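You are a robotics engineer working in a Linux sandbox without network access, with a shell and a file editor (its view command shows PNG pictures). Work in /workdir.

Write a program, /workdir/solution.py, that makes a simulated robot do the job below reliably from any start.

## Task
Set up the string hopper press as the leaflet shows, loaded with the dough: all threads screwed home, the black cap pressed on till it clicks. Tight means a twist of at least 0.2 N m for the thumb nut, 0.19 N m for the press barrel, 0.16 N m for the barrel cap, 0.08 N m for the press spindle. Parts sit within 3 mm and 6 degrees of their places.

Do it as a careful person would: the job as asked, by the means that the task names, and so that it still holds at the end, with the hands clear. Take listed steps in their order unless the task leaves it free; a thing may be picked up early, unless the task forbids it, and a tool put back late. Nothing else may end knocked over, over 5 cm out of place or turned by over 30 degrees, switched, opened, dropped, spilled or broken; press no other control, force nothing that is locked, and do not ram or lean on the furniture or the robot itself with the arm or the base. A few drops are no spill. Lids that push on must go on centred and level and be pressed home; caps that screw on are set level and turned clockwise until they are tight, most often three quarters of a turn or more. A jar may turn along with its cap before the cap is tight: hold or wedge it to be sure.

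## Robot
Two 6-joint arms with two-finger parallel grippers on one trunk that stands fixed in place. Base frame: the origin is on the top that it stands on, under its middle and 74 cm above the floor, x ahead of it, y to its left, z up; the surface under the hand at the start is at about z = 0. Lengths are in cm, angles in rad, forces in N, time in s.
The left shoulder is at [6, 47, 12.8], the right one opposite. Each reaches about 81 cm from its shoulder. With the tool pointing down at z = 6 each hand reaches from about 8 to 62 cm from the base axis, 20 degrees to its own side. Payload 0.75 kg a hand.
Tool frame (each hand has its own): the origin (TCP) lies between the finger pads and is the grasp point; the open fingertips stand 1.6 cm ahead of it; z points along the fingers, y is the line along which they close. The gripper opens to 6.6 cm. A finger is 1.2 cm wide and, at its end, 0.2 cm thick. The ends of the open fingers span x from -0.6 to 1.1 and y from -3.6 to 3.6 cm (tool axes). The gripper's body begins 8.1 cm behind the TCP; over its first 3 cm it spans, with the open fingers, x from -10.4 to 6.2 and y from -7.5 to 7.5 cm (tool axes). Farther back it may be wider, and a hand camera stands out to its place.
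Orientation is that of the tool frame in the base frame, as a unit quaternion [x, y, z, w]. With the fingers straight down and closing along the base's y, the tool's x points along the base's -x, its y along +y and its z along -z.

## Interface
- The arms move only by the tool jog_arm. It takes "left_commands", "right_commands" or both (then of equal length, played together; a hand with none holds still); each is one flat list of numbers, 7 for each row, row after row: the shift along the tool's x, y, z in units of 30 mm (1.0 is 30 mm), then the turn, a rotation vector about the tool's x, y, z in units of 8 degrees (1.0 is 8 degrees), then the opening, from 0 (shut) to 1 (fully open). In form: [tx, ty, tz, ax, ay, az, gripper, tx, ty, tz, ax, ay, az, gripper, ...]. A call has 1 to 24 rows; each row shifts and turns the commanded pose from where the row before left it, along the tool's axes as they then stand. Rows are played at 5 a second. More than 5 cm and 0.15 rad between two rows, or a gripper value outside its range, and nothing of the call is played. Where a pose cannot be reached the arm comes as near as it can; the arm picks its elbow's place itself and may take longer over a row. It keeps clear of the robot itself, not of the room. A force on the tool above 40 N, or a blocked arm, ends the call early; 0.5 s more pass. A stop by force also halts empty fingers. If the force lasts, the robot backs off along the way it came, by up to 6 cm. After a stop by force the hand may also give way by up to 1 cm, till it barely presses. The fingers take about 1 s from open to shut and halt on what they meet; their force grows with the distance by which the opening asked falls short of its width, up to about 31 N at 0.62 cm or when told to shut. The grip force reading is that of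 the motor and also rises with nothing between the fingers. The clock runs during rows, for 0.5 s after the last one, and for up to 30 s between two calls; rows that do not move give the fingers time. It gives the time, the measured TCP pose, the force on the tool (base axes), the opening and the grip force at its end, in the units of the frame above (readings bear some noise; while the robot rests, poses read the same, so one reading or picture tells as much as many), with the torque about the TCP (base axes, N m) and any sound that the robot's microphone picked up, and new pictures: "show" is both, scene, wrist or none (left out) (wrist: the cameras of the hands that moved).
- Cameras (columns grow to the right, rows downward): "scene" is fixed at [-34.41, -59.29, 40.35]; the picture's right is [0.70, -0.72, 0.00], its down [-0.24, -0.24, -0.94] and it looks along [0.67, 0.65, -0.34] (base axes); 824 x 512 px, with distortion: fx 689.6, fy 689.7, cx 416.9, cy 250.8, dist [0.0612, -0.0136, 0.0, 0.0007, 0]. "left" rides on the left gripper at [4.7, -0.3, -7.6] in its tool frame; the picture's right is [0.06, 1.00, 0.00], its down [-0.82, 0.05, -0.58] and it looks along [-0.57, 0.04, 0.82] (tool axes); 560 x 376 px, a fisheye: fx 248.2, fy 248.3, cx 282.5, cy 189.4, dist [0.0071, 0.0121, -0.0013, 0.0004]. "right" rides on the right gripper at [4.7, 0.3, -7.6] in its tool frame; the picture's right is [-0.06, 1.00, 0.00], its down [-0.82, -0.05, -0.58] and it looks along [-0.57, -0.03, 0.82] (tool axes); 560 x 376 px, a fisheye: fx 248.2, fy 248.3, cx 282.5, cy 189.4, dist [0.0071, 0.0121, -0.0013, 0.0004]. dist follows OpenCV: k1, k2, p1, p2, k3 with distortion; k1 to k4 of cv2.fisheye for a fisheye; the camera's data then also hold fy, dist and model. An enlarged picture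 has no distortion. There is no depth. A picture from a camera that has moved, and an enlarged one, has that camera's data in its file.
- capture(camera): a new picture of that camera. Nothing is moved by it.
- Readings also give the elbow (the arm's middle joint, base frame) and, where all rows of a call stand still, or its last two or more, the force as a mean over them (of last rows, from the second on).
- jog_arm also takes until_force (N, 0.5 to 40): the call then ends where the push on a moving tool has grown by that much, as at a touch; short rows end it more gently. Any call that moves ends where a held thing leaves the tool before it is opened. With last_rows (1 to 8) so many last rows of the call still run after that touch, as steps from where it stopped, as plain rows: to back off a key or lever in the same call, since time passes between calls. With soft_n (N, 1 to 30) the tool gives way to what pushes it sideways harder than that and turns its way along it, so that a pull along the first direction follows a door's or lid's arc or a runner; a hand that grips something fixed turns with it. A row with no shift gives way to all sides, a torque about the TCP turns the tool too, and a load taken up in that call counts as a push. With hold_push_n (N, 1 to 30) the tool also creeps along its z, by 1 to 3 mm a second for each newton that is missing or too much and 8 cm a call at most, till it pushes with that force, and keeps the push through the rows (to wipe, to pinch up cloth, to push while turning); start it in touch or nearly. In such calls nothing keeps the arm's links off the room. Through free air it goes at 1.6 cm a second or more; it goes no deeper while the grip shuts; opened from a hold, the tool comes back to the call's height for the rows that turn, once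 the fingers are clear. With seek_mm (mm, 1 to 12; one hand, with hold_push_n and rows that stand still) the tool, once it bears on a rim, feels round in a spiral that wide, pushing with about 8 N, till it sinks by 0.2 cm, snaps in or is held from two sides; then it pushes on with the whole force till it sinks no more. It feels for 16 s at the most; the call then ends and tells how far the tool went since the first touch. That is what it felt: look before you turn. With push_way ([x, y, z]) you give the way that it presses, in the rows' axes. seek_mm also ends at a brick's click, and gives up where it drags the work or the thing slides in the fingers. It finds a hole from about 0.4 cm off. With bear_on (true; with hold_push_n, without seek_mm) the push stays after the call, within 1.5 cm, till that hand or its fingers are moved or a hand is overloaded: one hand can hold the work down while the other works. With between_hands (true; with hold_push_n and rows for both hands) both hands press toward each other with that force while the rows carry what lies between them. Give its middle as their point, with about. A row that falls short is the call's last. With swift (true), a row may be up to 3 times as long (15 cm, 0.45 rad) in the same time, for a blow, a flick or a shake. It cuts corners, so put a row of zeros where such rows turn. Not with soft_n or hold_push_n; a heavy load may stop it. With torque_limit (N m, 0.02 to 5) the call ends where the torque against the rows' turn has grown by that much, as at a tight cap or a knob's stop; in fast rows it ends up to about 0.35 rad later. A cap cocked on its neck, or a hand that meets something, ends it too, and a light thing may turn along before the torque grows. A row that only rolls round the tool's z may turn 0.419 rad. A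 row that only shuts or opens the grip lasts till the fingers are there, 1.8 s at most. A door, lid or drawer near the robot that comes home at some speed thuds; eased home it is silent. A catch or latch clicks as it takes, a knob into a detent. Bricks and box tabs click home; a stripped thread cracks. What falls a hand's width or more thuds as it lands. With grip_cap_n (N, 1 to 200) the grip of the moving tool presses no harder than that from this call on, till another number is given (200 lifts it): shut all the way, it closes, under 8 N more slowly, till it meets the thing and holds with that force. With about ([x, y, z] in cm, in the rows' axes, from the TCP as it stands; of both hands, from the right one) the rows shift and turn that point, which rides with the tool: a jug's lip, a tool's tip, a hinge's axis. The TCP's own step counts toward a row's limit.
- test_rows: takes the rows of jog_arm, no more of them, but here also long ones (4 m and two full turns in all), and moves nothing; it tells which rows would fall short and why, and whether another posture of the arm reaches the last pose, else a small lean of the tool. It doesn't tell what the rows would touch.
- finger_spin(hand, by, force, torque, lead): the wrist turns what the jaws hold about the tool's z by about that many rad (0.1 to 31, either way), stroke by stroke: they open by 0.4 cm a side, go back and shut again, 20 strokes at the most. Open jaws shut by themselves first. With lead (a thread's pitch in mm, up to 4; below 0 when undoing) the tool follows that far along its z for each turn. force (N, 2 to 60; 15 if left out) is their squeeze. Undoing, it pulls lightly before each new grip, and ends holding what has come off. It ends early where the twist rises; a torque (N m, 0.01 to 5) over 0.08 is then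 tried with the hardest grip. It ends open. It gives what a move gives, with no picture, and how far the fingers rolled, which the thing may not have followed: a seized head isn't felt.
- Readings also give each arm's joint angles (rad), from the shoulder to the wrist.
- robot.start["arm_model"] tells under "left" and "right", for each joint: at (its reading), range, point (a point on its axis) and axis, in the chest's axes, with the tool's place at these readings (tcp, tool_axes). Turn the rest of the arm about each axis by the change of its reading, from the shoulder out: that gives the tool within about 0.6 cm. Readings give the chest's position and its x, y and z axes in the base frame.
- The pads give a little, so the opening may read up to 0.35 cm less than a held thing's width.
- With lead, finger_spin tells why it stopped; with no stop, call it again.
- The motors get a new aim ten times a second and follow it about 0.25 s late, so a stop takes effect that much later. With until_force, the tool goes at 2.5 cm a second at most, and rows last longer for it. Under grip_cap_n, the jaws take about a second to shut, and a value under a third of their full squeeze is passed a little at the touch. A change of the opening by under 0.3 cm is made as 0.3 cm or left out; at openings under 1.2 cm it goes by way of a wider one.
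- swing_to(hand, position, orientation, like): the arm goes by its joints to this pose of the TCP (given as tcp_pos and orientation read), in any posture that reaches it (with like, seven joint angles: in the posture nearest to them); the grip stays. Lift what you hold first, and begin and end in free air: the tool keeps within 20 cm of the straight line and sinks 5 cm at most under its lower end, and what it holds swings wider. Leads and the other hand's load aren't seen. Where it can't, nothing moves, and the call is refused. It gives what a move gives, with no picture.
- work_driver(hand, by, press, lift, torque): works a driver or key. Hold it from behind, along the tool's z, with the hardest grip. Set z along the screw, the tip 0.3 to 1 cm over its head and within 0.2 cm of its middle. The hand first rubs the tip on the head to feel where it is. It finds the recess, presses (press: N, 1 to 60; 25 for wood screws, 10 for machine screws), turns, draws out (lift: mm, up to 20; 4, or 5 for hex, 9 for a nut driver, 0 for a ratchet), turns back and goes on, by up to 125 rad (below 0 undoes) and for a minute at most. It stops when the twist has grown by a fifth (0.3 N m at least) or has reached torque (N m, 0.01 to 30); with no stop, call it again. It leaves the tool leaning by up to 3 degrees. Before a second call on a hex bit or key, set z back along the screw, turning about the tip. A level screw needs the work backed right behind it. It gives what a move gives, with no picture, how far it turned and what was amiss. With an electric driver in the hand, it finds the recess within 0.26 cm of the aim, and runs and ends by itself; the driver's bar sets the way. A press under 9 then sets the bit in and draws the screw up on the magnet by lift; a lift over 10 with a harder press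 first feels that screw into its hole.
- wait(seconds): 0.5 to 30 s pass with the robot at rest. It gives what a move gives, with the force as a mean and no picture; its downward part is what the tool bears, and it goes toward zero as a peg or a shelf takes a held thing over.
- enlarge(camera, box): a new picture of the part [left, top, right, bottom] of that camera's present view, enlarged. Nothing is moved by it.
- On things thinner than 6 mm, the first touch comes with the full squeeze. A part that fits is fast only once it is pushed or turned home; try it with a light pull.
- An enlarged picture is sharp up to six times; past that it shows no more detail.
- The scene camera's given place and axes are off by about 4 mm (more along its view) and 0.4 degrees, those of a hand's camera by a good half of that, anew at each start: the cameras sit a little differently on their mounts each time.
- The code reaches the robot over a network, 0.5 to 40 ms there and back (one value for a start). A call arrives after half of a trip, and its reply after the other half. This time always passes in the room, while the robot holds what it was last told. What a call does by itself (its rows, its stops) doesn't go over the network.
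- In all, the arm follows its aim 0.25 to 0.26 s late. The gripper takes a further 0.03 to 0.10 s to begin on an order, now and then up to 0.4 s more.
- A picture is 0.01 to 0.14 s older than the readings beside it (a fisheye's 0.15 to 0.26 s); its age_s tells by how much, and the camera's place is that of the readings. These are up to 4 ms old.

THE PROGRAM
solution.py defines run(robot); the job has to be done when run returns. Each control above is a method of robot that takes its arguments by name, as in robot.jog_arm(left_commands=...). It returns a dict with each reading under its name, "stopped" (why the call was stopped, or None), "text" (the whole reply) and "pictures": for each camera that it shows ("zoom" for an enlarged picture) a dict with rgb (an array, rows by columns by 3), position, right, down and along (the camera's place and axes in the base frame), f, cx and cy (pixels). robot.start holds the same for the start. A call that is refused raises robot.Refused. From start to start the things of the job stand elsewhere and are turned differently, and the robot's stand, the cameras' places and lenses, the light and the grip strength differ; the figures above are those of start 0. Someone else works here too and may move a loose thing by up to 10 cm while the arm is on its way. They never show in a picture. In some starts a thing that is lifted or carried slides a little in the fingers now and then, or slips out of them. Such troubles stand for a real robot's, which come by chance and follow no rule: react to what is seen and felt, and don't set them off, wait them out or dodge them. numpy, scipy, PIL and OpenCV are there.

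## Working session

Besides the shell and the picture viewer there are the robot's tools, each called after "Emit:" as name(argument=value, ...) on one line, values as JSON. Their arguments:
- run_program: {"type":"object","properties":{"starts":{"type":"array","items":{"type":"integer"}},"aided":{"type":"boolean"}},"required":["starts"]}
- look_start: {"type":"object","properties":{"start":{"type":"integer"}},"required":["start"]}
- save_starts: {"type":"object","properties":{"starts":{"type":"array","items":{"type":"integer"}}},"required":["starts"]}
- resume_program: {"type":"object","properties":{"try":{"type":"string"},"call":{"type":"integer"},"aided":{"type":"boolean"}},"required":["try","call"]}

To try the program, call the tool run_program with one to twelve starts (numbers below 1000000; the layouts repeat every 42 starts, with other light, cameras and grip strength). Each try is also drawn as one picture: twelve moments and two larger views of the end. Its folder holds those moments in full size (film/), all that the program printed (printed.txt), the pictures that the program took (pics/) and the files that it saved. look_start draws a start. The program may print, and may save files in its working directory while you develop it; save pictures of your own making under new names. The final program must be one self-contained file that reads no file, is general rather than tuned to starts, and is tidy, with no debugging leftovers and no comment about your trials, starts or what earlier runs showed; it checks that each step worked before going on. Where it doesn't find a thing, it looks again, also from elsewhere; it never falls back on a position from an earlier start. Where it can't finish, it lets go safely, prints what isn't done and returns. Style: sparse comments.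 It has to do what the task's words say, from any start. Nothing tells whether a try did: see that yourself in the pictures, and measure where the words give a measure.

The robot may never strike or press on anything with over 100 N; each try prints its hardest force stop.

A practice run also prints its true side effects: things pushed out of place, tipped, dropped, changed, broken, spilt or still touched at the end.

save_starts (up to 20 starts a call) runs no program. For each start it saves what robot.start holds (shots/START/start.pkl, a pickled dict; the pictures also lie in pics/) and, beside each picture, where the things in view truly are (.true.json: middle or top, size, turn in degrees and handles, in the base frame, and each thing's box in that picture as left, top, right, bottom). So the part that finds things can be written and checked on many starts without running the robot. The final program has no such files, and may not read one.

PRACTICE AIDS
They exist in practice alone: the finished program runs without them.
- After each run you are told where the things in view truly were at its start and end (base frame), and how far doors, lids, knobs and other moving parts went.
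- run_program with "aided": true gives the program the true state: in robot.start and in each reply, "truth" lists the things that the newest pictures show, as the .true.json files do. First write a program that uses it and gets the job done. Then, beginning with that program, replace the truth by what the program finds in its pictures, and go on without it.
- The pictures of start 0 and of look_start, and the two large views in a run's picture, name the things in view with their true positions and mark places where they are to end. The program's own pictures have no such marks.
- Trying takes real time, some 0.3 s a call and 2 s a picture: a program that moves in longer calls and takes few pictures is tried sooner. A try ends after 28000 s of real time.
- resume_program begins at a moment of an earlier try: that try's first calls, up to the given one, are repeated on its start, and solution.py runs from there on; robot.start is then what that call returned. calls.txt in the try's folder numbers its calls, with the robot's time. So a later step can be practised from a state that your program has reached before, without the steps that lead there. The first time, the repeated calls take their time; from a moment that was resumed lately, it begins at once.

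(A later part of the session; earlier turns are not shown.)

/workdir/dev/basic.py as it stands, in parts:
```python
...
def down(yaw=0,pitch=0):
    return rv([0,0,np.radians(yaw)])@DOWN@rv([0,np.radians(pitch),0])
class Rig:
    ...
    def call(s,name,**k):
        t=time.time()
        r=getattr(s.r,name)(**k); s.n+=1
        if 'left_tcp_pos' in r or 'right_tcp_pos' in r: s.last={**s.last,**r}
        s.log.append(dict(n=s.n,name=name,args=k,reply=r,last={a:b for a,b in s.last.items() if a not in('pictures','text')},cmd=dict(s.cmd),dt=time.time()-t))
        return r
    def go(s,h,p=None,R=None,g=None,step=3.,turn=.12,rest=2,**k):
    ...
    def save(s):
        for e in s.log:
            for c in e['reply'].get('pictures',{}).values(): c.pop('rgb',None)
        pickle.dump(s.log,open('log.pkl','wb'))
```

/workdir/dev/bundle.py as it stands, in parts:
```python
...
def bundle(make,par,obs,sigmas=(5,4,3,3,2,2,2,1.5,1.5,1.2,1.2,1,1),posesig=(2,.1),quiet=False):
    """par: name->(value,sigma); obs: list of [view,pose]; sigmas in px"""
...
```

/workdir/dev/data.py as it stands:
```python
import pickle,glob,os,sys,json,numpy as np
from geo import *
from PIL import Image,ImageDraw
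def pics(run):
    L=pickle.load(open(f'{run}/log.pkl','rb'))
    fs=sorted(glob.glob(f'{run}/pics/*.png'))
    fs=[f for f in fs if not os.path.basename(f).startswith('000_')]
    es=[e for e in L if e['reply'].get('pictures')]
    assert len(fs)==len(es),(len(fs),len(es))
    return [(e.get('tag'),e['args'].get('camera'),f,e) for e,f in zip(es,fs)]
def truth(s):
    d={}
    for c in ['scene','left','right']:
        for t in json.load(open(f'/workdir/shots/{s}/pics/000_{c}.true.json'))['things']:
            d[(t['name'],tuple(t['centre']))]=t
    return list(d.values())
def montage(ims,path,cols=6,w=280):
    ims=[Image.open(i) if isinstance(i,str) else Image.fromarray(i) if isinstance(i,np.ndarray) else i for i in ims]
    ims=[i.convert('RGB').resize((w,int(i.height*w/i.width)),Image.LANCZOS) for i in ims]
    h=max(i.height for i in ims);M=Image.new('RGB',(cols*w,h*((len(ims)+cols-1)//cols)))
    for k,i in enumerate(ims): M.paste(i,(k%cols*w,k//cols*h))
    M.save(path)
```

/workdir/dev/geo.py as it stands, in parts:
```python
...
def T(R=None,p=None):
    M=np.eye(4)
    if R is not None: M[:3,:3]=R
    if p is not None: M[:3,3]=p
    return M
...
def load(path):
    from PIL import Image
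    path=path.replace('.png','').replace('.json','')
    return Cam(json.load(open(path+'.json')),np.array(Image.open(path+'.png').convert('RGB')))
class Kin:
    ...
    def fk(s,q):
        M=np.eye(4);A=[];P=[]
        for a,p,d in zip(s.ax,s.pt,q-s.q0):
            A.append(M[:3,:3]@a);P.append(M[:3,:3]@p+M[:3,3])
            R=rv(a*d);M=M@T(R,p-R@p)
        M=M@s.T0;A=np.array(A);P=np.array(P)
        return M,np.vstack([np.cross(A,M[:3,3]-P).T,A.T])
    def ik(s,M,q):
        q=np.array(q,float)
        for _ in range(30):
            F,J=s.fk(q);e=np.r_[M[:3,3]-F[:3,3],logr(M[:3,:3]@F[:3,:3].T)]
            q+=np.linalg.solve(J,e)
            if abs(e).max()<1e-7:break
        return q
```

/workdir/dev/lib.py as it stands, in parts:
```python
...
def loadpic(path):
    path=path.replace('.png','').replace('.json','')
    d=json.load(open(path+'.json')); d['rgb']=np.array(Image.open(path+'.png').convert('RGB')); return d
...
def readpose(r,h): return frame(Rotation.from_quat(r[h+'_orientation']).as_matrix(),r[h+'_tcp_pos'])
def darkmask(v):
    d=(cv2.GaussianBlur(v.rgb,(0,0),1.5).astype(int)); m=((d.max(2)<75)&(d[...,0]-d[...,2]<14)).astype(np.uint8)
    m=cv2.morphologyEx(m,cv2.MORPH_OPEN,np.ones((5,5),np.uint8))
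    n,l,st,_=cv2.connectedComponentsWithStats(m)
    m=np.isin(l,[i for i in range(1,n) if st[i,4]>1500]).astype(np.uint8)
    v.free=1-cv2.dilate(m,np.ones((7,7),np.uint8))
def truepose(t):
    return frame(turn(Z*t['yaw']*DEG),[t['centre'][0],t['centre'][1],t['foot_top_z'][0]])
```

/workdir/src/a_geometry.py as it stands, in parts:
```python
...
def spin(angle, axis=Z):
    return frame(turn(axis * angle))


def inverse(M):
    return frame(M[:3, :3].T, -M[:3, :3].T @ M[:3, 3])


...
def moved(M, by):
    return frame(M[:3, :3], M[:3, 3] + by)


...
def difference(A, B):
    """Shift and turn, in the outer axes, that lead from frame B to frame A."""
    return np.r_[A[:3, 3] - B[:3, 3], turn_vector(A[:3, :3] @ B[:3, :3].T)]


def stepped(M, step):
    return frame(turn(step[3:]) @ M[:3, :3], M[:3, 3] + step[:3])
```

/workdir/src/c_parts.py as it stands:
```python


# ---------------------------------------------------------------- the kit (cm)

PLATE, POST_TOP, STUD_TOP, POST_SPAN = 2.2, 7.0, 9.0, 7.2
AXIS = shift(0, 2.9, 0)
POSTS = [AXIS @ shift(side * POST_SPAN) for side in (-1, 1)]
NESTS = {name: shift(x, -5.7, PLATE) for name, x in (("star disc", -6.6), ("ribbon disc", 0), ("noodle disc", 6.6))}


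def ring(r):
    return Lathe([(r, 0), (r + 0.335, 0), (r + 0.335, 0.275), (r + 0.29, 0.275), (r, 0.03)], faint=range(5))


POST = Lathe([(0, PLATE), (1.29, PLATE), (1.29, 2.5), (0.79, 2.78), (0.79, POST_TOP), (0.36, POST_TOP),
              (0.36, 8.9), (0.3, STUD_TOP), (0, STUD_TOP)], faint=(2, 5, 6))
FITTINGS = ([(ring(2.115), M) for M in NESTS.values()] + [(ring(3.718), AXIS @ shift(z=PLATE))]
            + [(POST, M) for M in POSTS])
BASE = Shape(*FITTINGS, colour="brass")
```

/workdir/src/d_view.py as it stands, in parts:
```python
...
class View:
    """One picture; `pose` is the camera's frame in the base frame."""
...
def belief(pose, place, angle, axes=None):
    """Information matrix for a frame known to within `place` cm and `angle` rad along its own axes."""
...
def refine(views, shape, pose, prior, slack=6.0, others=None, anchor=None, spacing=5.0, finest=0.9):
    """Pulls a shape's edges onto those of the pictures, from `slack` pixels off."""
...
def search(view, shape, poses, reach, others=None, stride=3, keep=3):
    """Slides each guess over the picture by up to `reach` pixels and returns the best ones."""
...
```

View /tmp/a.png

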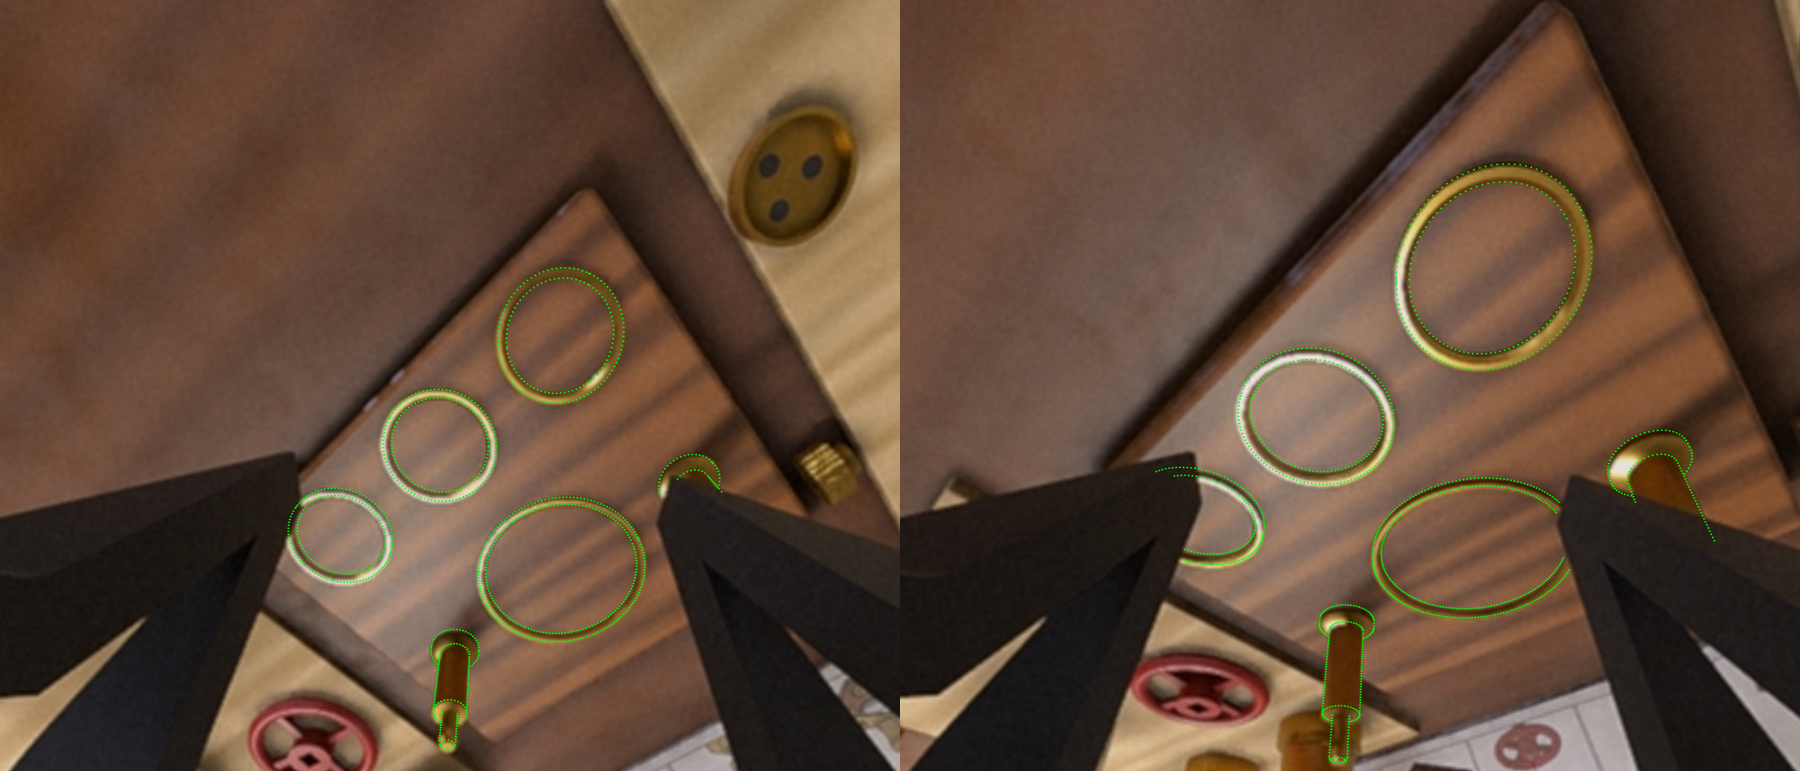

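```bash
cd /workdir; cat > /tmp/t.py <<'EOF'
import sys; sys.path.insert(0,'dev')
from lib import *
from geo import Kin
from scipy.optimize import least_squares
out=pickle.load(open('/tmp/pnp5.pkl','rb'))
for s in (0,8,19):
  st=pickle.load(open(f'shots/{s}/start.pkl','rb'))
  for h in('left','right'):
    O=[o for o in out if o['s']==s and o['h']==h]
    if len(O)<8: continue
    K=Kin(st['arm_model'][h],np.array([0,0,12.8]))
    for o in O:
        o['q']=np.array(o['last'][h+'_joint angles'])[[0,1,3,4,5,6]];o['M']=readpose(o['last'],h);o['J']=K.fk(o['q'])[1]
        o['rel']=inverse(o['cam'])@o['fit'];o['W']=np.linalg.cholesky(np.linalg.inv(np.linalg.inv(o['info'])+np.diag([.03]*3+[.002]*3)**2)).T
    def res(x,raw=False):
        r=[]
        for o in O:
            M=stepped(o['M'],o['J']@x[:6]);C=M@stepped(inverse(o['M'])@o['cam'],x[6:12])
            B=stepped(o['B'],np.r_[x[12:15],0,0,x[15]])
            d=difference(C@o['rel'],B);r.append(d if raw else o['W']@d)
        r=np.array(r)
        if raw: return r
        return np.r_[r.ravel(),x[:6]/.05,x[6:9]/.4,x[9:12]/.005,x[12:15]/.05,x[15]/.008]
    x=least_squares(res,np.zeros(16)).x
    print(s,h,'dq',(x[:6]*1e3).round(0),'mount',x[6:9].round(2),(x[9:12]/DEG).round(1),'base',x[12:15].round(2))
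    for o,r in zip(O,res(x,True)): print('   ',o['q'].round(2),r[:3].round(2),(r[3:]/DEG).round(1))
EOF
python /tmp/t.py
```

```text
0 left dq [ 12.  13.  10.  -8. -58. -42.] mount [-0.04  0.02 -0.36] [ 0.  -0.9  0. ] base [ 0.05 -0.04  0.03]
    [1.09 0.34 1.42 0.   1.4  0.31] [-0.22 -0.44 -0.03] [ 0.3 -0.2 -0.8]
    [ 1.09  0.34  1.42 -0.    1.4   1.08] [0.07 0.17 0.08] [ 0.9 -0.1  1.6]
    [ 1.09  0.34  1.41 -0.    1.4  -0.64] [0.12 0.06 0.06] [ 0.3 -0.4 -0.6]
    [ 1.09  0.35  1.41 -0.    1.4  -1.52] [0.1  0.02 0.02] [ 0.5  0.3 -1.2]
    [1.09 0.35 1.41 0.   1.4  2.14] [0.02 0.12 0.02] [ 1.2 -0.3  0.7]
    [1.15 0.16 1.51 0.   1.5  0.38] [ 0.   -0.06  0.33] [ 0.   0.8 -0.8]
    [ 1.23  0.02  1.97 -0.19  0.89  0.54] [-0.19  0.04 -0.07] [-0.5  0.  -0.2]
    [1.14 0.24 1.63 0.09 1.53 0.34] [-0.28  0.14  0.12] [1.2 1.8 0.5]
    [ 1.16  0.24  1.69 -0.21  0.85  0.49] [ 0.11 -0.05  0.08] [-0.2 -0.7  0.3]
    [ 1.19  0.1   1.47 -0.    1.62  0.5 ] [-0.14  0.23  0.52] [0.3 1.1 0.3]
    [ 1.28  0.25  1.61 -0.    1.29  1.28] [-0.    0.23 -0.31] [ 1.  -0.3  2.1]
8 left dq [-19.  17. -13.  21.  12. -32.] mount [ 0.28 -0.   -0.83] [ 0.1 -0.6  0. ] base [-0.01 -0.01  0.  ]
    [1.02 0.43 1.28 0.   1.44 0.25] [-0.02 -0.2  -0.01] [ 0.2 -0.2 -0.3]
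    [1.03 0.44 1.27 0.   1.45 1.02] [0.   0.1  0.04] [0.2 0.2 1. ]
    [ 1.03  0.44  1.26 -0.    1.45 -0.72] [0.04 0.06 0.04] [ 0.2  0.  -0.2]
    [ 1.03  0.44  1.26  0.    1.45 -1.59] [0.04 0.02 0.04] [ 0.6  0.2 -0.6]
    [1.03 0.44 1.26 0.   1.45 2.07] [0.02 0.09 0.01] [ 0.8 -0.2  0.5]
    [1.08 0.24 1.4  0.   1.54 0.3 ] [ 0.07 -0.03  0.01] [ 0.3 -0.6 -0.2]
    [ 1.13  0.08  1.88 -0.15  0.89  0.43] [-0.09  0.08  0.12] [-0.1 -0.6  0.1]
    [1.07 0.32 1.51 0.07 1.57 0.28] [ 0.01 -0.05 -0.11] [ 0.3 -0.4 -0. ]
    [ 1.09  0.32  1.58 -0.16  0.87  0.38] [ 0.06 -0.04  0.06] [-0.3 -0.3  0. ]
    [ 1.11  0.18  1.37 -0.    1.64  0.41] [-0.01  0.08  0.03] [ 0.3 -0.8  0.2]
    [1.2  0.31 1.51 0.   1.33 1.2 ] [-0.13  0.08 -0.08] [ 0.6 -0.1  1.1]
19 left dq [ -8.  16. -12.  41. -11. -18.] mount [-0.27  0.08 -0.22] [ 0.1 -0.2  0. ] base [-0.02  0.04 -0.01]
    [1.15 0.71 0.81 0.   1.64 0.37] [ 0.01 -0.08 -0.03] [-0.2 -0.  -0.2]
    [1.16 0.72 0.8  0.   1.64 1.15] [0.03 0.1  0.07] [-0.   0.1  0.8]
    [ 1.16  0.72  0.8   0.    1.65 -0.58] [ 0.05 -0.    0.05] [-0.3  0.2 -0.3]
    [ 1.16  0.72  0.8   0.    1.65 -1.46] [0.04 0.04 0.08] [ 0.2  0.4 -0.7]
    [1.16 0.72 0.81 0.   1.64 2.2 ] [0.01 0.13 0.06] [0.4 0.2 0.2]
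    [1.22 0.49 1.03 0.   1.66 0.44] [-0.03 -0.05  0.12] [-0.2 -0.  -0.3]
    [ 1.28  0.3   1.59 -0.19  1.    0.58] [-0.1   0.09  0.05] [ 0.1 -0.1 -0.1]
    [1.2  0.55 1.15 0.1  1.7  0.42] [-0.03 -0.01  0.02] [ 0.5  0.5 -0.2]
    [ 1.22  0.55  1.24 -0.2   1.02  0.51] [ 0.02 -0.12 -0.04] [-0.6 -0.5  0.2]
    [ 1.25  0.45  0.98 -0.    1.76  0.55] [-0.05  0.11  0.18] [0.8 0.1 0.5]
    [1.31 0.57 1.11 0.   1.48 1.31] [-0.09  0.01 -0.23] [ 0.4 -0.1  0.9]
19 right dq [-53.   3.   7. 108.  21. -24.] mount [ 0.37  0.1  -1.14] [-0.4 -0.9 -0.2] base [ 0.1   0.2  -0.03]
    [1.12 0.51 1.15 0.   1.5  0.34] [-0.22  0.48  0.12] [-0.6 -0.2  0.5]
    [1.12 0.51 1.15 0.   1.5  1.11] [ 0.11 -0.17  0.17] [-1.1 -0.7 -1.7]
    [ 1.12  0.51  1.15  0.    1.5  -0.62] [ 0.12 -0.02  0.09] [-0.2  0.4  0.9]
    [ 1.12  0.51  1.15  0.    1.5  -1.5 ] [0.1  0.06 0.04] [-0.6  1.   1.5]
    [1.12 0.52 1.15 0.   1.5  2.16] [ 0.12 -0.1   0.19] [-2.3 -0.6 -0.8]
    [1.18 0.32 1.29 0.   1.57 0.4 ] [-0.08  0.05  0.28] [-0.3 -0.5  0.9]
    [ 1.25  0.16  1.79 -0.19  0.93  0.55] [-0.1  -0.29  0.13] [ 0.2 -1.2 -0.2]
    [1.16 0.39 1.41 0.09 1.6  0.37] [-0.19 -0.06  0.13] [-1.1  0.7 -0.3]
    [ 1.19  0.39  1.48 -0.2   0.92  0.5 ] [ 0.17  0.03 -0.11] [ 0.4 -1.4 -0.1]
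    [ 1.22  0.26  1.25 -0.    1.67  0.52] [-0.47 -0.44  0.39] [-1.1 -0.  -0.3]
    [1.29 0.4  1.38 0.   1.37 1.28] [ 0.05 -0.27 -0.34] [-1.2 -0.9 -1.6]
```

```bash
cd /workdir; cat > /tmp/main.py <<'EOF'
import sys; sys.path.insert(0,'/workdir/dev')
from geo import Kin,T
def run(robot):
    g=Rig(robot)
    b=[t for t in robot.start['truth'] if t['name']=='press base'][0]
    c=np.array(b['centre']); h='left' if c[1]>0 else 'right'; o='right' if h=='left' else 'left'
    sg=1 if h=='left' else -1
    p,R=g.cmd[o]; g.go(o,[30,-sg*32,24],down(0))
    K=Kin(robot.start['arm_model'][h],np.array([0,0,12.8]))
    g.go(h,[g.cmd[h][0][0],g.cmd[h][0][1],22])
    p=np.array([c[0]-2,c[1]+sg*2,12.5]);R=down(-sg*40)
    g.go(h,p+[0,0,5],R)
    g.call('swing_to',hand=h,position=list(p+[0,0,3]),orientation=list(Rot.from_matrix(R).as_quat()));g.cmd[h]=(p+[0,0,3],R)
    g.go(h,p,R)
    q0=K.ik(T(R,p),np.array(g.last[h+'_joint angles'])[[0,1,3,4,5,6]])
    def to(q,tag):
        M=K.fk(q)[0]; g.go(h,M[:3,3],M[:3,:3],rest=1)
        g.call('enlarge',camera=h,box=[130,0,430,300]); g.log[-1]['tag']=tag; g.log[-1]['qc']=q.copy(); g.log[-1]['h']=h
    for j in range(6):
        st=[.006,.012,.008,.012,.012,.016][j]
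        for k in [-3,-2,-1,0,1,2,3,4,3,2,1,0,-1,-2,-3,-4,0]:
            q=q0.copy();q[j]+=k*st*(-1 if j==1 else 1)-(.02 if j==1 else 0); to(q,f'j{j}')
    g.save()
EOF
cat dev/basic.py /tmp/main.py > solution.py
```

```text
(no output)
```

Emit:
run_program(starts=[0,8,5], aided=true)

```text
start 0: the program ran to its end; ended at 103 s after 209 calls; force stops 0; side effects: none; picture: runs/010_start0/film.png
truly, at the start (base frame, cm): press base middle [29.8, 6.9, 4.5], turned -94.0 degrees; steel saucer middle [35.3, 46.9, 1.9], turned -170.0 degrees; press bridge middle [46.0, 37.5, 2.6], turned -90.0 degrees; steel disc middle [27.2, -33.9, 1.5], turned 85.0 degrees; star disc middle [5.6, 30.9, 0.6], turned 0.0 degrees; ribbon disc middle [13.3, 21.5, 0.6], turned 101.0 degrees; noodle disc middle [26.4, 32.4, 1.5], turned -112.0 degrees; dough roll middle [36.8, -25.1, 3.3], turned 2.0 degrees; press piston middle [38.2, -35.7, 2.1], turned 51.0 degrees; hand wheel middle [35.2, -16.5, 1.7], turned -90.0 degrees; thumb nut middle [33.5, 31.5, 1.8], turned 90.0 degrees; thumb nut middle [42.7, 25.1, 1.8], turned -3.0 degrees; press barrel middle [44.4, -14.0, 3.6], turned 49.0 degrees; barrel cap middle [51.2, -23.2, 2.4], turned 133.0 degrees; press spindle middle [20.2, -31.5, 2.1], turned -166.0 degrees; wheel cap middle [19.5, -22.2, 1.2], turned -180.0 degrees
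truly, at the end (base frame, cm): press base middle [29.8, 6.9, 4.5], turned -94.0 degrees; steel saucer middle [35.3, 46.9, 1.9], turned -170.0 degrees; press bridge middle [46.0, 37.5, 2.6], turned -90.0 degrees; steel disc middle [27.2, -33.9, 1.5], turned 85.0 degrees; star disc middle [5.6, 30.9, 0.6], turned 0.0 degrees; ribbon disc middle [13.3, 21.5, 0.6], turned 101.0 degrees; noodle disc middle [26.4, 32.4, 1.5], turned -112.0 degrees; dough roll middle [36.8, -25.1, 3.3], turned 2.0 degrees; press piston middle [38.2, -35.7, 2.1], turned 51.0 degrees; hand wheel middle [35.2, -16.5, 1.7], turned -90.0 degrees; thumb nut middle [33.5, 31.5, 1.8], turned 90.0 degrees; thumb nut middle [42.7, 25.1, 1.8], turned -3.0 degrees; press barrel middle [44.4, -14.0, 3.6], turned 49.0 degrees; barrel cap middle [51.2, -23.2, 2.4], turned 133.0 degrees; press spindle middle [20.2, -31.5, 2.1], turned -166.0 degrees; wheel cap middle [19.5, -22.2, 1.2], turned -180.0 degrees

start 8: the program ran to its end; ended at 109 s after 209 calls; force stops 0; side effects: none; picture: runs/010_start8/film.png
truly, at the start (base frame, cm): press base middle [33.7, 6.1, 4.5], turned -90.0 degrees; steel saucer middle [34.5, 42.0, 1.9], turned -90.0 degrees; press bridge middle [46.0, 37.5, 2.6], turned -90.0 degrees; steel disc middle [19.6, -24.4, 1.2], turned -107.0 degrees; star disc middle [13.8, 34.2, 0.6], turned 85.0 degrees; ribbon disc middle [15.9, 25.2, 0.6], turned 68.0 degrees; noodle disc middle [28.9, 21.9, 1.5], turned -163.0 degrees; dough roll middle [33.9, -22.7, 3.3], turned -105.0 degrees; press piston middle [24.5, -36.3, 1.9], turned 34.0 degrees; hand wheel middle [36.4, -13.6, 1.7], turned 171.0 degrees; thumb nut middle [37.4, 32.0, 1.8],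 turned -152.0 degrees; thumb nut middle [40.3, 18.5, 1.4], turned 1.0 degrees; press barrel middle [45.3, -12.7, 5.2], turned 90.0 degrees; barrel cap middle [45.2, -23.6, 2.6], turned 128.0 degrees; press spindle middle [13.3, -19.0, 1.3], turned 28.0 degrees; wheel cap middle [33.2, -32.1, 1.7], turned 93.0 degrees
truly, at the end (base frame, cm): press base middle [33.7, 6.1, 4.5], turned -90.0 degrees; steel saucer middle [34.5, 42.0, 1.9], turned -90.0 degrees; press bridge middle [46.0, 37.5, 2.6], turned -90.0 degrees; steel disc middle [19.6, -24.4, 1.2], turned -107.0 degrees; star disc middle [13.8, 34.2, 0.6], turned 85.0 degrees; ribbon disc middle [15.9, 25.2, 0.6], turned 68.0 degrees; noodle disc middle [28.9, 21.9, 1.5], turned -163.0 degrees; dough roll middle [33.9, -22.7, 3.3], turned -105.0 degrees; press piston middle [24.5, -36.3, 1.9], turned 34.0 degrees; hand wheel middle [36.4, -13.6, 1.7], turned 171.0 degrees; thumb nut middle [37.4, 32.0, 1.8], turned -152.0 degrees; thumb nut middle [40.3, 18.5, 1.4], turned 1.0 degrees; press barrel middle [45.3, -12.7, 5.2], turned 90.0 degrees; barrel cap middle [45.2, -23.6, 2.6], turned 128.0 degrees; press spindle middle [13.3, -19.0, 1.3], turned 28.0 degrees; wheel cap middle [33.2, -32.1, 1.7], turned 93.0 degrees

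start 5: the program ran to its end; ended at 107 s after 209 calls; force stops 0; side effects: none; picture: runs/010_start5/film.png
truly, at the start (base frame, cm): press base middle [37.8, -3.7, 4.5], turned 4.0 degrees; steel saucer middle [34.6, 37.9, 1.9], turned 68.0 degrees; press bridge middle [46.0, 27.5, 2.6], turned -90.0 degrees; steel disc middle [39.3, -32.1, 1.5], turned 77.0 degrees; star disc middle [15.3, 26.8, 0.6], turned -180.0 degrees; ribbon disc middle [14.9, 36.5, 0.6], turned -42.0 degrees; noodle disc middle [7.0, 14.2, 0.6], turned -110.0 degrees; dough roll middle [46.8, -19.7, 3.3], turned -54.0 degrees; press piston middle [24.3, -44.6, 2.3], turned -166.0 degrees; hand wheel middle [35.3, -22.4, 1.7], turned 151.0 degrees; thumb nut middle [24.7, 39.0, 1.0], turned -87.0 degrees; thumb nut middle [31.0, 17.1, 1.8], turned 165.0 degrees; press barrel middle [50.2, -34.7, 3.3], turned 148.0 degrees; barrel cap middle [33.7, -43.7, 2.6], turned -64.0 degrees; press spindle middle [25.5, -37.9, 2.2], turned 73.0 degrees; wheel cap middle [19.4, -30.8, 1.2], turned -35.0 degrees
truly, at the end (base frame, cm): press base middle [37.8, -3.7, 4.5], turned 4.0 degrees; steel saucer middle [34.6, 37.9, 1.9], turned 68.0 degrees; press bridge middle [46.0, 27.5, 2.6], turned -90.0 degrees; steel disc middle [39.3, -32.1, 1.5], turned 77.0 degrees; star disc middle [15.3, 26.8, 0.6], turned -180.0 degrees; ribbon disc middle [14.9, 36.5, 0.6], turned -42.0 degrees; noodle disc middle [7.0, 14.2, 0.6], turned -110.0 degrees; dough roll middle [46.8, -19.7, 3.3], turned -54.0 degrees; press piston middle [24.3, -44.6, 2.3], turned -166.0 degrees; hand wheel middle [35.3, -22.4, 1.7], turned 151.0 degrees; thumb nut middle [24.7, 39.0, 1.0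], turned -87.0 degrees; thumb nut middle [31.0, 17.1, 1.8], turned 165.0 degrees; press barrel middle [50.2, -34.7, 3.3], turned 148.0 degrees; barrel cap middle [33.7, -43.7, 2.6], turned -64.0 degrees; press spindle middle [25.5, -37.9, 2.2], turned 73.0 degrees; wheel cap middle [19.4, -30.8, 1.2], turned -35.0 degrees
```

```bash
cd /workdir; cat > /tmp/t.py <<'EOF'
import sys; sys.path.insert(0,'dev')
from lib import *
from geo import Kin
res={}
for s in (0,8,5):
    st=pickle.load(open(f'shots/{s}/start.pkl','rb'));B=truepose([t for t in truth(s) if t['name']=='press base'][0])
    P=pics(f'runs/010_start{s}');h=P[0][1];K=Kin(st['arm_model'][h],np.array([0,0,12.8]));p=None;R=[]
    for tag,_,f,e in P:
        v=View(loadpic(f));darkmask(v)
        if p is None:
            c=search(v,BASE,[moved(B@spin(a*DEG),Z*dz) for a in(-6,-3,0,3,6) for dz in(-1,0,1)],70,stride=4,keep=4)
            p=max([refine([v],BASE,k.pose,belief(k.pose,3,.1),8) for k in c],key=lambda f:f.score).pose;p0=p
        b=refine([v],BASE,p,belief(p,3,.1),7,spacing=3);p=b.pose
        q=np.array(e['last'][h+'_joint angles'])[[0,1,3,4,5,6]];M=readpose(e['last'],h);q=K.ik(M,q)
        Mt=p0@inverse(p)@M
        R.append(dict(tag=tag,qc=e['qc'],q=q,M=M,Mt=Mt,J=K.fk(q)[1],score=b.score,info=b.information,p=p))
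    res[s]=R
pickle.dump(res,open('/tmp/id.pkl','wb'))
EOF
python /tmp/t.py; cat > /tmp/u.py <<'EOF'
import sys; sys.path.insert(0,'dev')
from lib import *
res=pickle.load(open('/tmp/id.pkl','rb'))
im=np.full((1200,1800,3),255,np.uint8)
for r,(s,R) in enumerate(res.items()):
    print(s,np.mean([x['score'] for x in R]).round(2))
    for j in range(6):
        S=R[j*17:(j+1)*17];x0=j*300;y0=r*400+200
        c=np.array([x['qc'][j] for x in S]);q=np.array([x['q'][j] for x in S])
        D=np.array([difference(x['Mt'],x['M']) for x in S]);D-=D.mean(0);Jj=S[0]['J'][:,j];W=np.array([1/.02]*3+[1/.002]*3)**2
        e=D@(Jj*W)/(Jj@(Jj*W));rest=D-e[:,None]*Jj
        print('  j',j,'rest rms mm',(rest[:,:3].std(0)*10).round(2),'deg',(rest[:,3:].std(0)/DEG).round(2))
        for y,col in((c-c.mean(),(0,0,0)),(q-c.mean(),(0,0,255)),(q+e-c.mean(),(255,0,0)),(e*3,(0,160,0))):
            cv2.polylines(im,[np.c_[x0+10+np.arange(17)*17,y0-y*2500].astype(np.int32)],False,col,1,cv2.LINE_AA)
        for k in range(-6,7): cv2.line(im,(x0,y0+k*25),(x0+6,y0+k*25),(0,0,0))
Image.fromarray(im).save('/tmp/a.png')
EOF
python /tmp/u.py
```

```text
0 0.67
  j 0 rest rms mm [0.11 0.21 0.1 ] deg [0.03 0.04 0.04]
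  j 1 rest rms mm [0.3  0.57 0.01] deg [0.07 0.04 0.01]
  j 2 rest rms mm [0.29 0.18 0.21] deg [0.1  0.05 0.01]
  j 3 rest rms mm [0.09 0.19 0.11] deg [0.03 0.11 0.1 ]
  j 4 rest rms mm [0.23 0.05 0.12] deg [0.13 0.03 0.01]
  j 5 rest rms mm [0.1  0.14 0.11] deg [0.02 0.03 0.  ]
8 0.73
  j 0 rest rms mm [0.07 0.12 0.17] deg [0.04 0.06 0.04]
  j 1 rest rms mm [0.22 0.12 0.01] deg [0.03 0.02 0.03]
  j 2 rest rms mm [0.09 0.07 0.06] deg [0.05 0.03 0.03]
  j 3 rest rms mm [0.14 0.23 0.11] deg [0.02 0.04 0.01]
  j 4 rest rms mm [0.2  0.1  0.08] deg [0.05 0.03 0.01]
  j 5 rest rms mm [0.12 0.16 0.11] deg [0.03 0.02 0.  ]
5 0.69
  j 0 rest rms mm [0.12 0.17 0.19] deg [0.04 0.03 0.03]
  j 1 rest rms mm [0.32 0.19 0.02] deg [0.05 0.08 0.03]
  j 2 rest rms mm [0.13 0.11 0.06] deg [0.04 0.07 0.03]
  j 3 rest rms mm [0.18 0.28 0.1 ] deg [0.05 0.07 0.02]
  j 4 rest rms mm [0.14 0.12 0.12] deg [0.03 0.08 0.01]
  j 5 rest rms mm [0.09 0.12 0.11] deg [0.03 0.04 0.  ]
```

View /tmp/a.png

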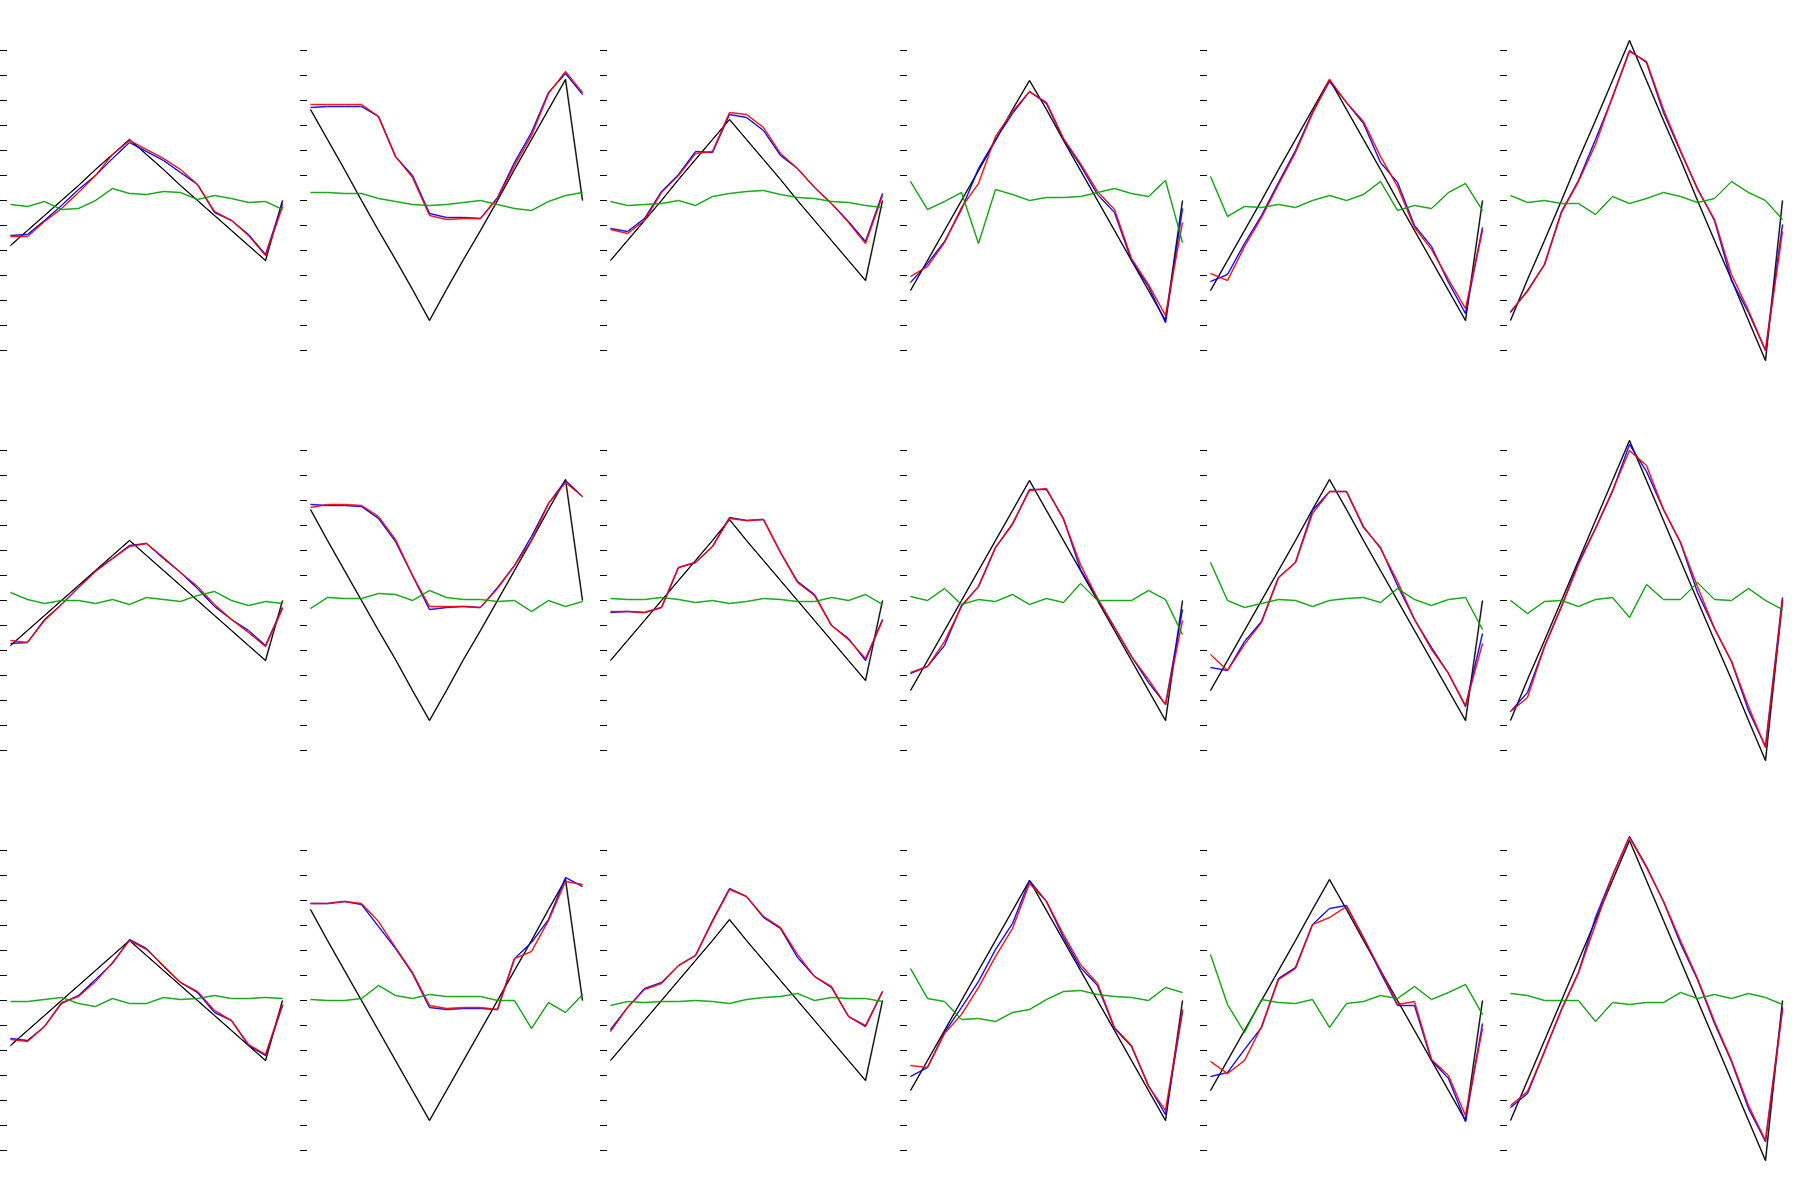

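```bash
cd /workdir
cat > /tmp/main.py <<'EOF'
import sys; sys.path.insert(0,'/workdir/dev')
from geo import Kin,T
def run(robot):
    g=Rig(robot);h='left'
    K=Kin(robot.start['arm_model'][h],np.array([0,0,12.8]))
    p=np.array([30,10,18.]);R=down(-40)
    g.call('swing_to',hand=h,position=list(p),orientation=list(Rot.from_matrix(R).as_quat()));g.cmd[h]=(p,R)
    q0=K.ik(T(R,p),np.array(g.last[h+'_joint angles'])[[0,1,3,4,5,6]])
    def to(q,tag):
        M=K.fk(q)[0]; g.go(h,M[:3,3],M[:3,:3],rest=0)
        g.log[-1]['tag']=tag; g.log[-1]['qc']=q.copy()
    A=np.array([.012,.036,.018,.016,.016,.016])
    tri=list(range(-12,12))+list(range(12,-12,-1))
    for k in tri*2: to(q0+A*k/12,'ramp')
    for k in (1,0,-1,0):
        for i in range(8): to(q0+A*k,'hold')
    for rep in range(6):
        for k in (-3,0.5): to(q0+A*k,'rep'); to(q0+A*k,'rep')
    g.save()
EOF
cat dev/basic.py /tmp/main.py > solution.py
```

```text
(no output)
```

Emit:
run_program(starts=[8], aided=true)

```text
start 8: the program ran to its end; ended at 121 s after 153 calls; force stops 0; side effects: none; picture: runs/011_start8/film.png
truly, at the start (base frame, cm): press base middle [33.7, 6.1, 4.5], turned -90.0 degrees; steel saucer middle [34.5, 42.0, 1.9], turned -90.0 degrees; press bridge middle [46.0, 37.5, 2.6], turned -90.0 degrees; steel disc middle [19.6, -24.4, 1.2], turned -107.0 degrees; star disc middle [13.8, 34.2, 0.6], turned 85.0 degrees; ribbon disc middle [15.9, 25.2, 0.6], turned 68.0 degrees; noodle disc middle [28.9, 21.9, 1.5], turned -163.0 degrees; dough roll middle [33.9, -22.7, 3.3], turned -105.0 degrees; press piston middle [24.5, -36.3, 1.9], turned 34.0 degrees; hand wheel middle [36.4, -13.6, 1.7], turned 171.0 degrees; thumb nut middle [37.4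, 32.0, 1.8], turned -152.0 degrees; thumb nut middle [40.3, 18.5, 1.4], turned 1.0 degrees; press barrel middle [45.3, -12.7, 5.2], turned 90.0 degrees; barrel cap middle [45.2, -23.6, 2.6], turned 128.0 degrees; press spindle middle [13.3, -19.0, 1.3], turned 28.0 degrees; wheel cap middle [33.2, -32.1, 1.7], turned 93.0 degrees
truly, at the end (base frame, cm): press base middle [33.7, 6.1, 4.5], turned -90.0 degrees; steel saucer middle [34.5, 42.0, 1.9], turned -90.0 degrees; press bridge middle [46.0, 37.5, 2.6], turned -90.0 degrees; steel disc middle [19.6, -24.4, 1.2], turned -107.0 degrees; star disc middle [13.8, 34.2, 0.6], turned 85.0 degrees; ribbon disc middle [15.9, 25.2, 0.6], turned 68.0 degrees; noodle disc middle [28.9, 21.9, 1.5], turned -163.0 degrees; dough roll middle [33.9, -22.7, 3.3], turned -105.0 degrees; press piston middle [24.5, -36.3, 1.9], turned 34.0 degrees; hand wheel middle [36.4, -13.6, 1.7], turned 171.0 degrees; thumb nut middle [37.4, 32.0, 1.8], turned -152.0 degrees; thumb nut middle [40.3, 18.5, 1.4], turned 1.0 degrees; press barrel middle [45.3, -12.7, 5.2], turned 90.0 degrees; barrel cap middle [45.2, -23.6, 2.6], turned 128.0 degrees; press spindle middle [13.3, -19.0, 1.3], turned 28.0 degrees; wheel cap middle [33.2, -32.1, 1.7], turned 93.0 degrees
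```

```bash
cd /workdir; cat > /tmp/u.py <<'EOF'
import sys; sys.path.insert(0,'dev')
from lib import *
from geo import Kin
L=[e for e in pickle.load(open('runs/011_start8/log.pkl','rb')) if 'qc' in e]
st=pickle.load(open(f'shots/8/start.pkl','rb'));K=Kin(st['arm_model']['left'],np.array([0,0,12.8]))
C=np.array([e['qc'] for e in L]);Q=np.array([np.array(e['last']['left_joint angles'])[[0,1,3,4,5,6]] for e in L])
im=np.full((1200,1800,3),255,np.uint8)
for j in range(6):
    y0=j*200+100;sc=90/np.abs(C[:96,j]-C[12,j]).max()/1.1
    for y,col in((C[:,j]-C[12,j],(0,0,0)),(Q[:,j]-C[12,j],(0,0,255))):
        pts=np.c_[10+np.arange(128)*13.8,y0-y[:128]*sc].astype(np.int32)
        cv2.polylines(im,[pts],False,col,1,cv2.LINE_AA)
        for p in pts: cv2.circle(im,tuple(map(int,p)),2,col,-1)
Image.fromarray(im).save('/tmp/a.png')
print(((C-Q)[128:]*1e3).round(0).astype(int).T)
EOF
python /tmp/u.py
```

```text
[[ -3  -1   6   6  -3  -3   3   3  -3  -3   3   1  -4  -4  -4  -4 -10  -8   4   4  -8  -8   3   3]
 [-42 -40   4   2 -40 -37   0   0 -33 -33  -3  -5 -40 -38  -3  -3 -40 -40   4   2 -37 -37   4   2]
 [ -9  -9  -5  -7 -16 -16  -2  -3 -28 -28   2   2 -11  -9   4   2 -19 -14  -7  -9 -21 -19   0  -2]
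 [ -3  -1   3   3  -4  -1   3   3  -4  -3   1   1  -4  -3   6   5  -3  -3   3   3  -1   1   3   3]
 [-11  -7   9   9 -11  -5   7   5   2   2   9   7 -16 -16   5   5  -4  -4  11   9  -4  -4   4   4]
 [ -2  -2   4   4   2   2   2   0  -2  -2   6   6  -3  -3   0  -1 -10 -10   4   4  -9  -9   4   2]]
```

View /tmp/a.png

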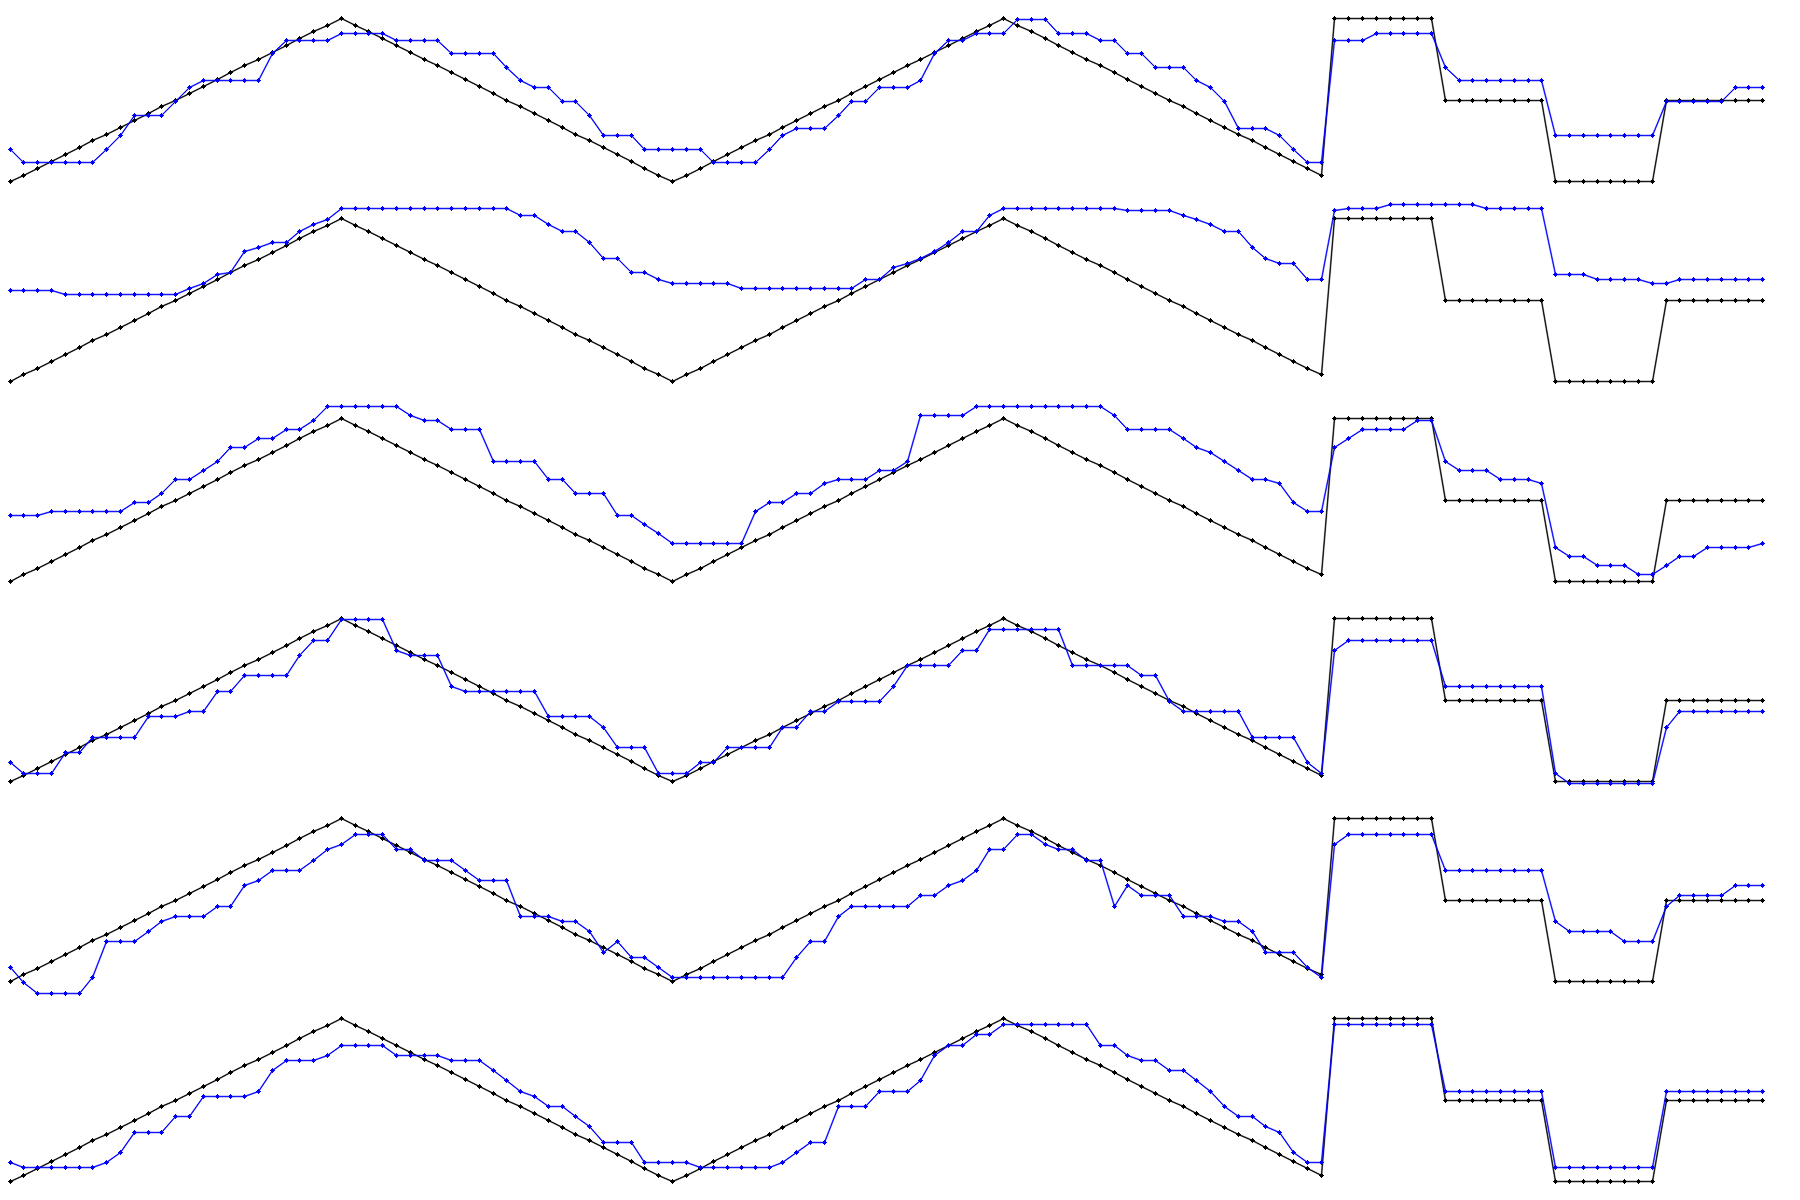

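```bash
cd /workdir
cat > /tmp/t.py <<'EOF'
import sys; sys.path.insert(0,'dev')
from lib import *
ims=[]
for n,ss in [('steel disc',(8,16)),('press piston',(5,8)),('hand wheel',(16,8)),('thumb nut',(16,8)),('press barrel',(8,16)),('barrel cap',(8,16)),('press spindle',(8,16)),('wheel cap',(8,16)),('dough roll',(16,17)),('press bridge',(16,)),('steel saucer',(8,))]:
    for s in ss:
        f=[p for p in pics(f'runs/008_start{s}') if p[0]==n][0][2];im=loadpic(f)['rgb'];h,w=im.shape[:2]
        k=int(h*(.8 if n in('press barrel','press spindle','hand wheel','press bridge','steel saucer') else .55))//2
        ims.append(im[h//2-k:h//2+k,w//2-k:w//2+k])
montage(ims,'/tmp/a.png',cols=5,w=370)
EOF
python /tmp/t.py
```

```text
(no output)
```

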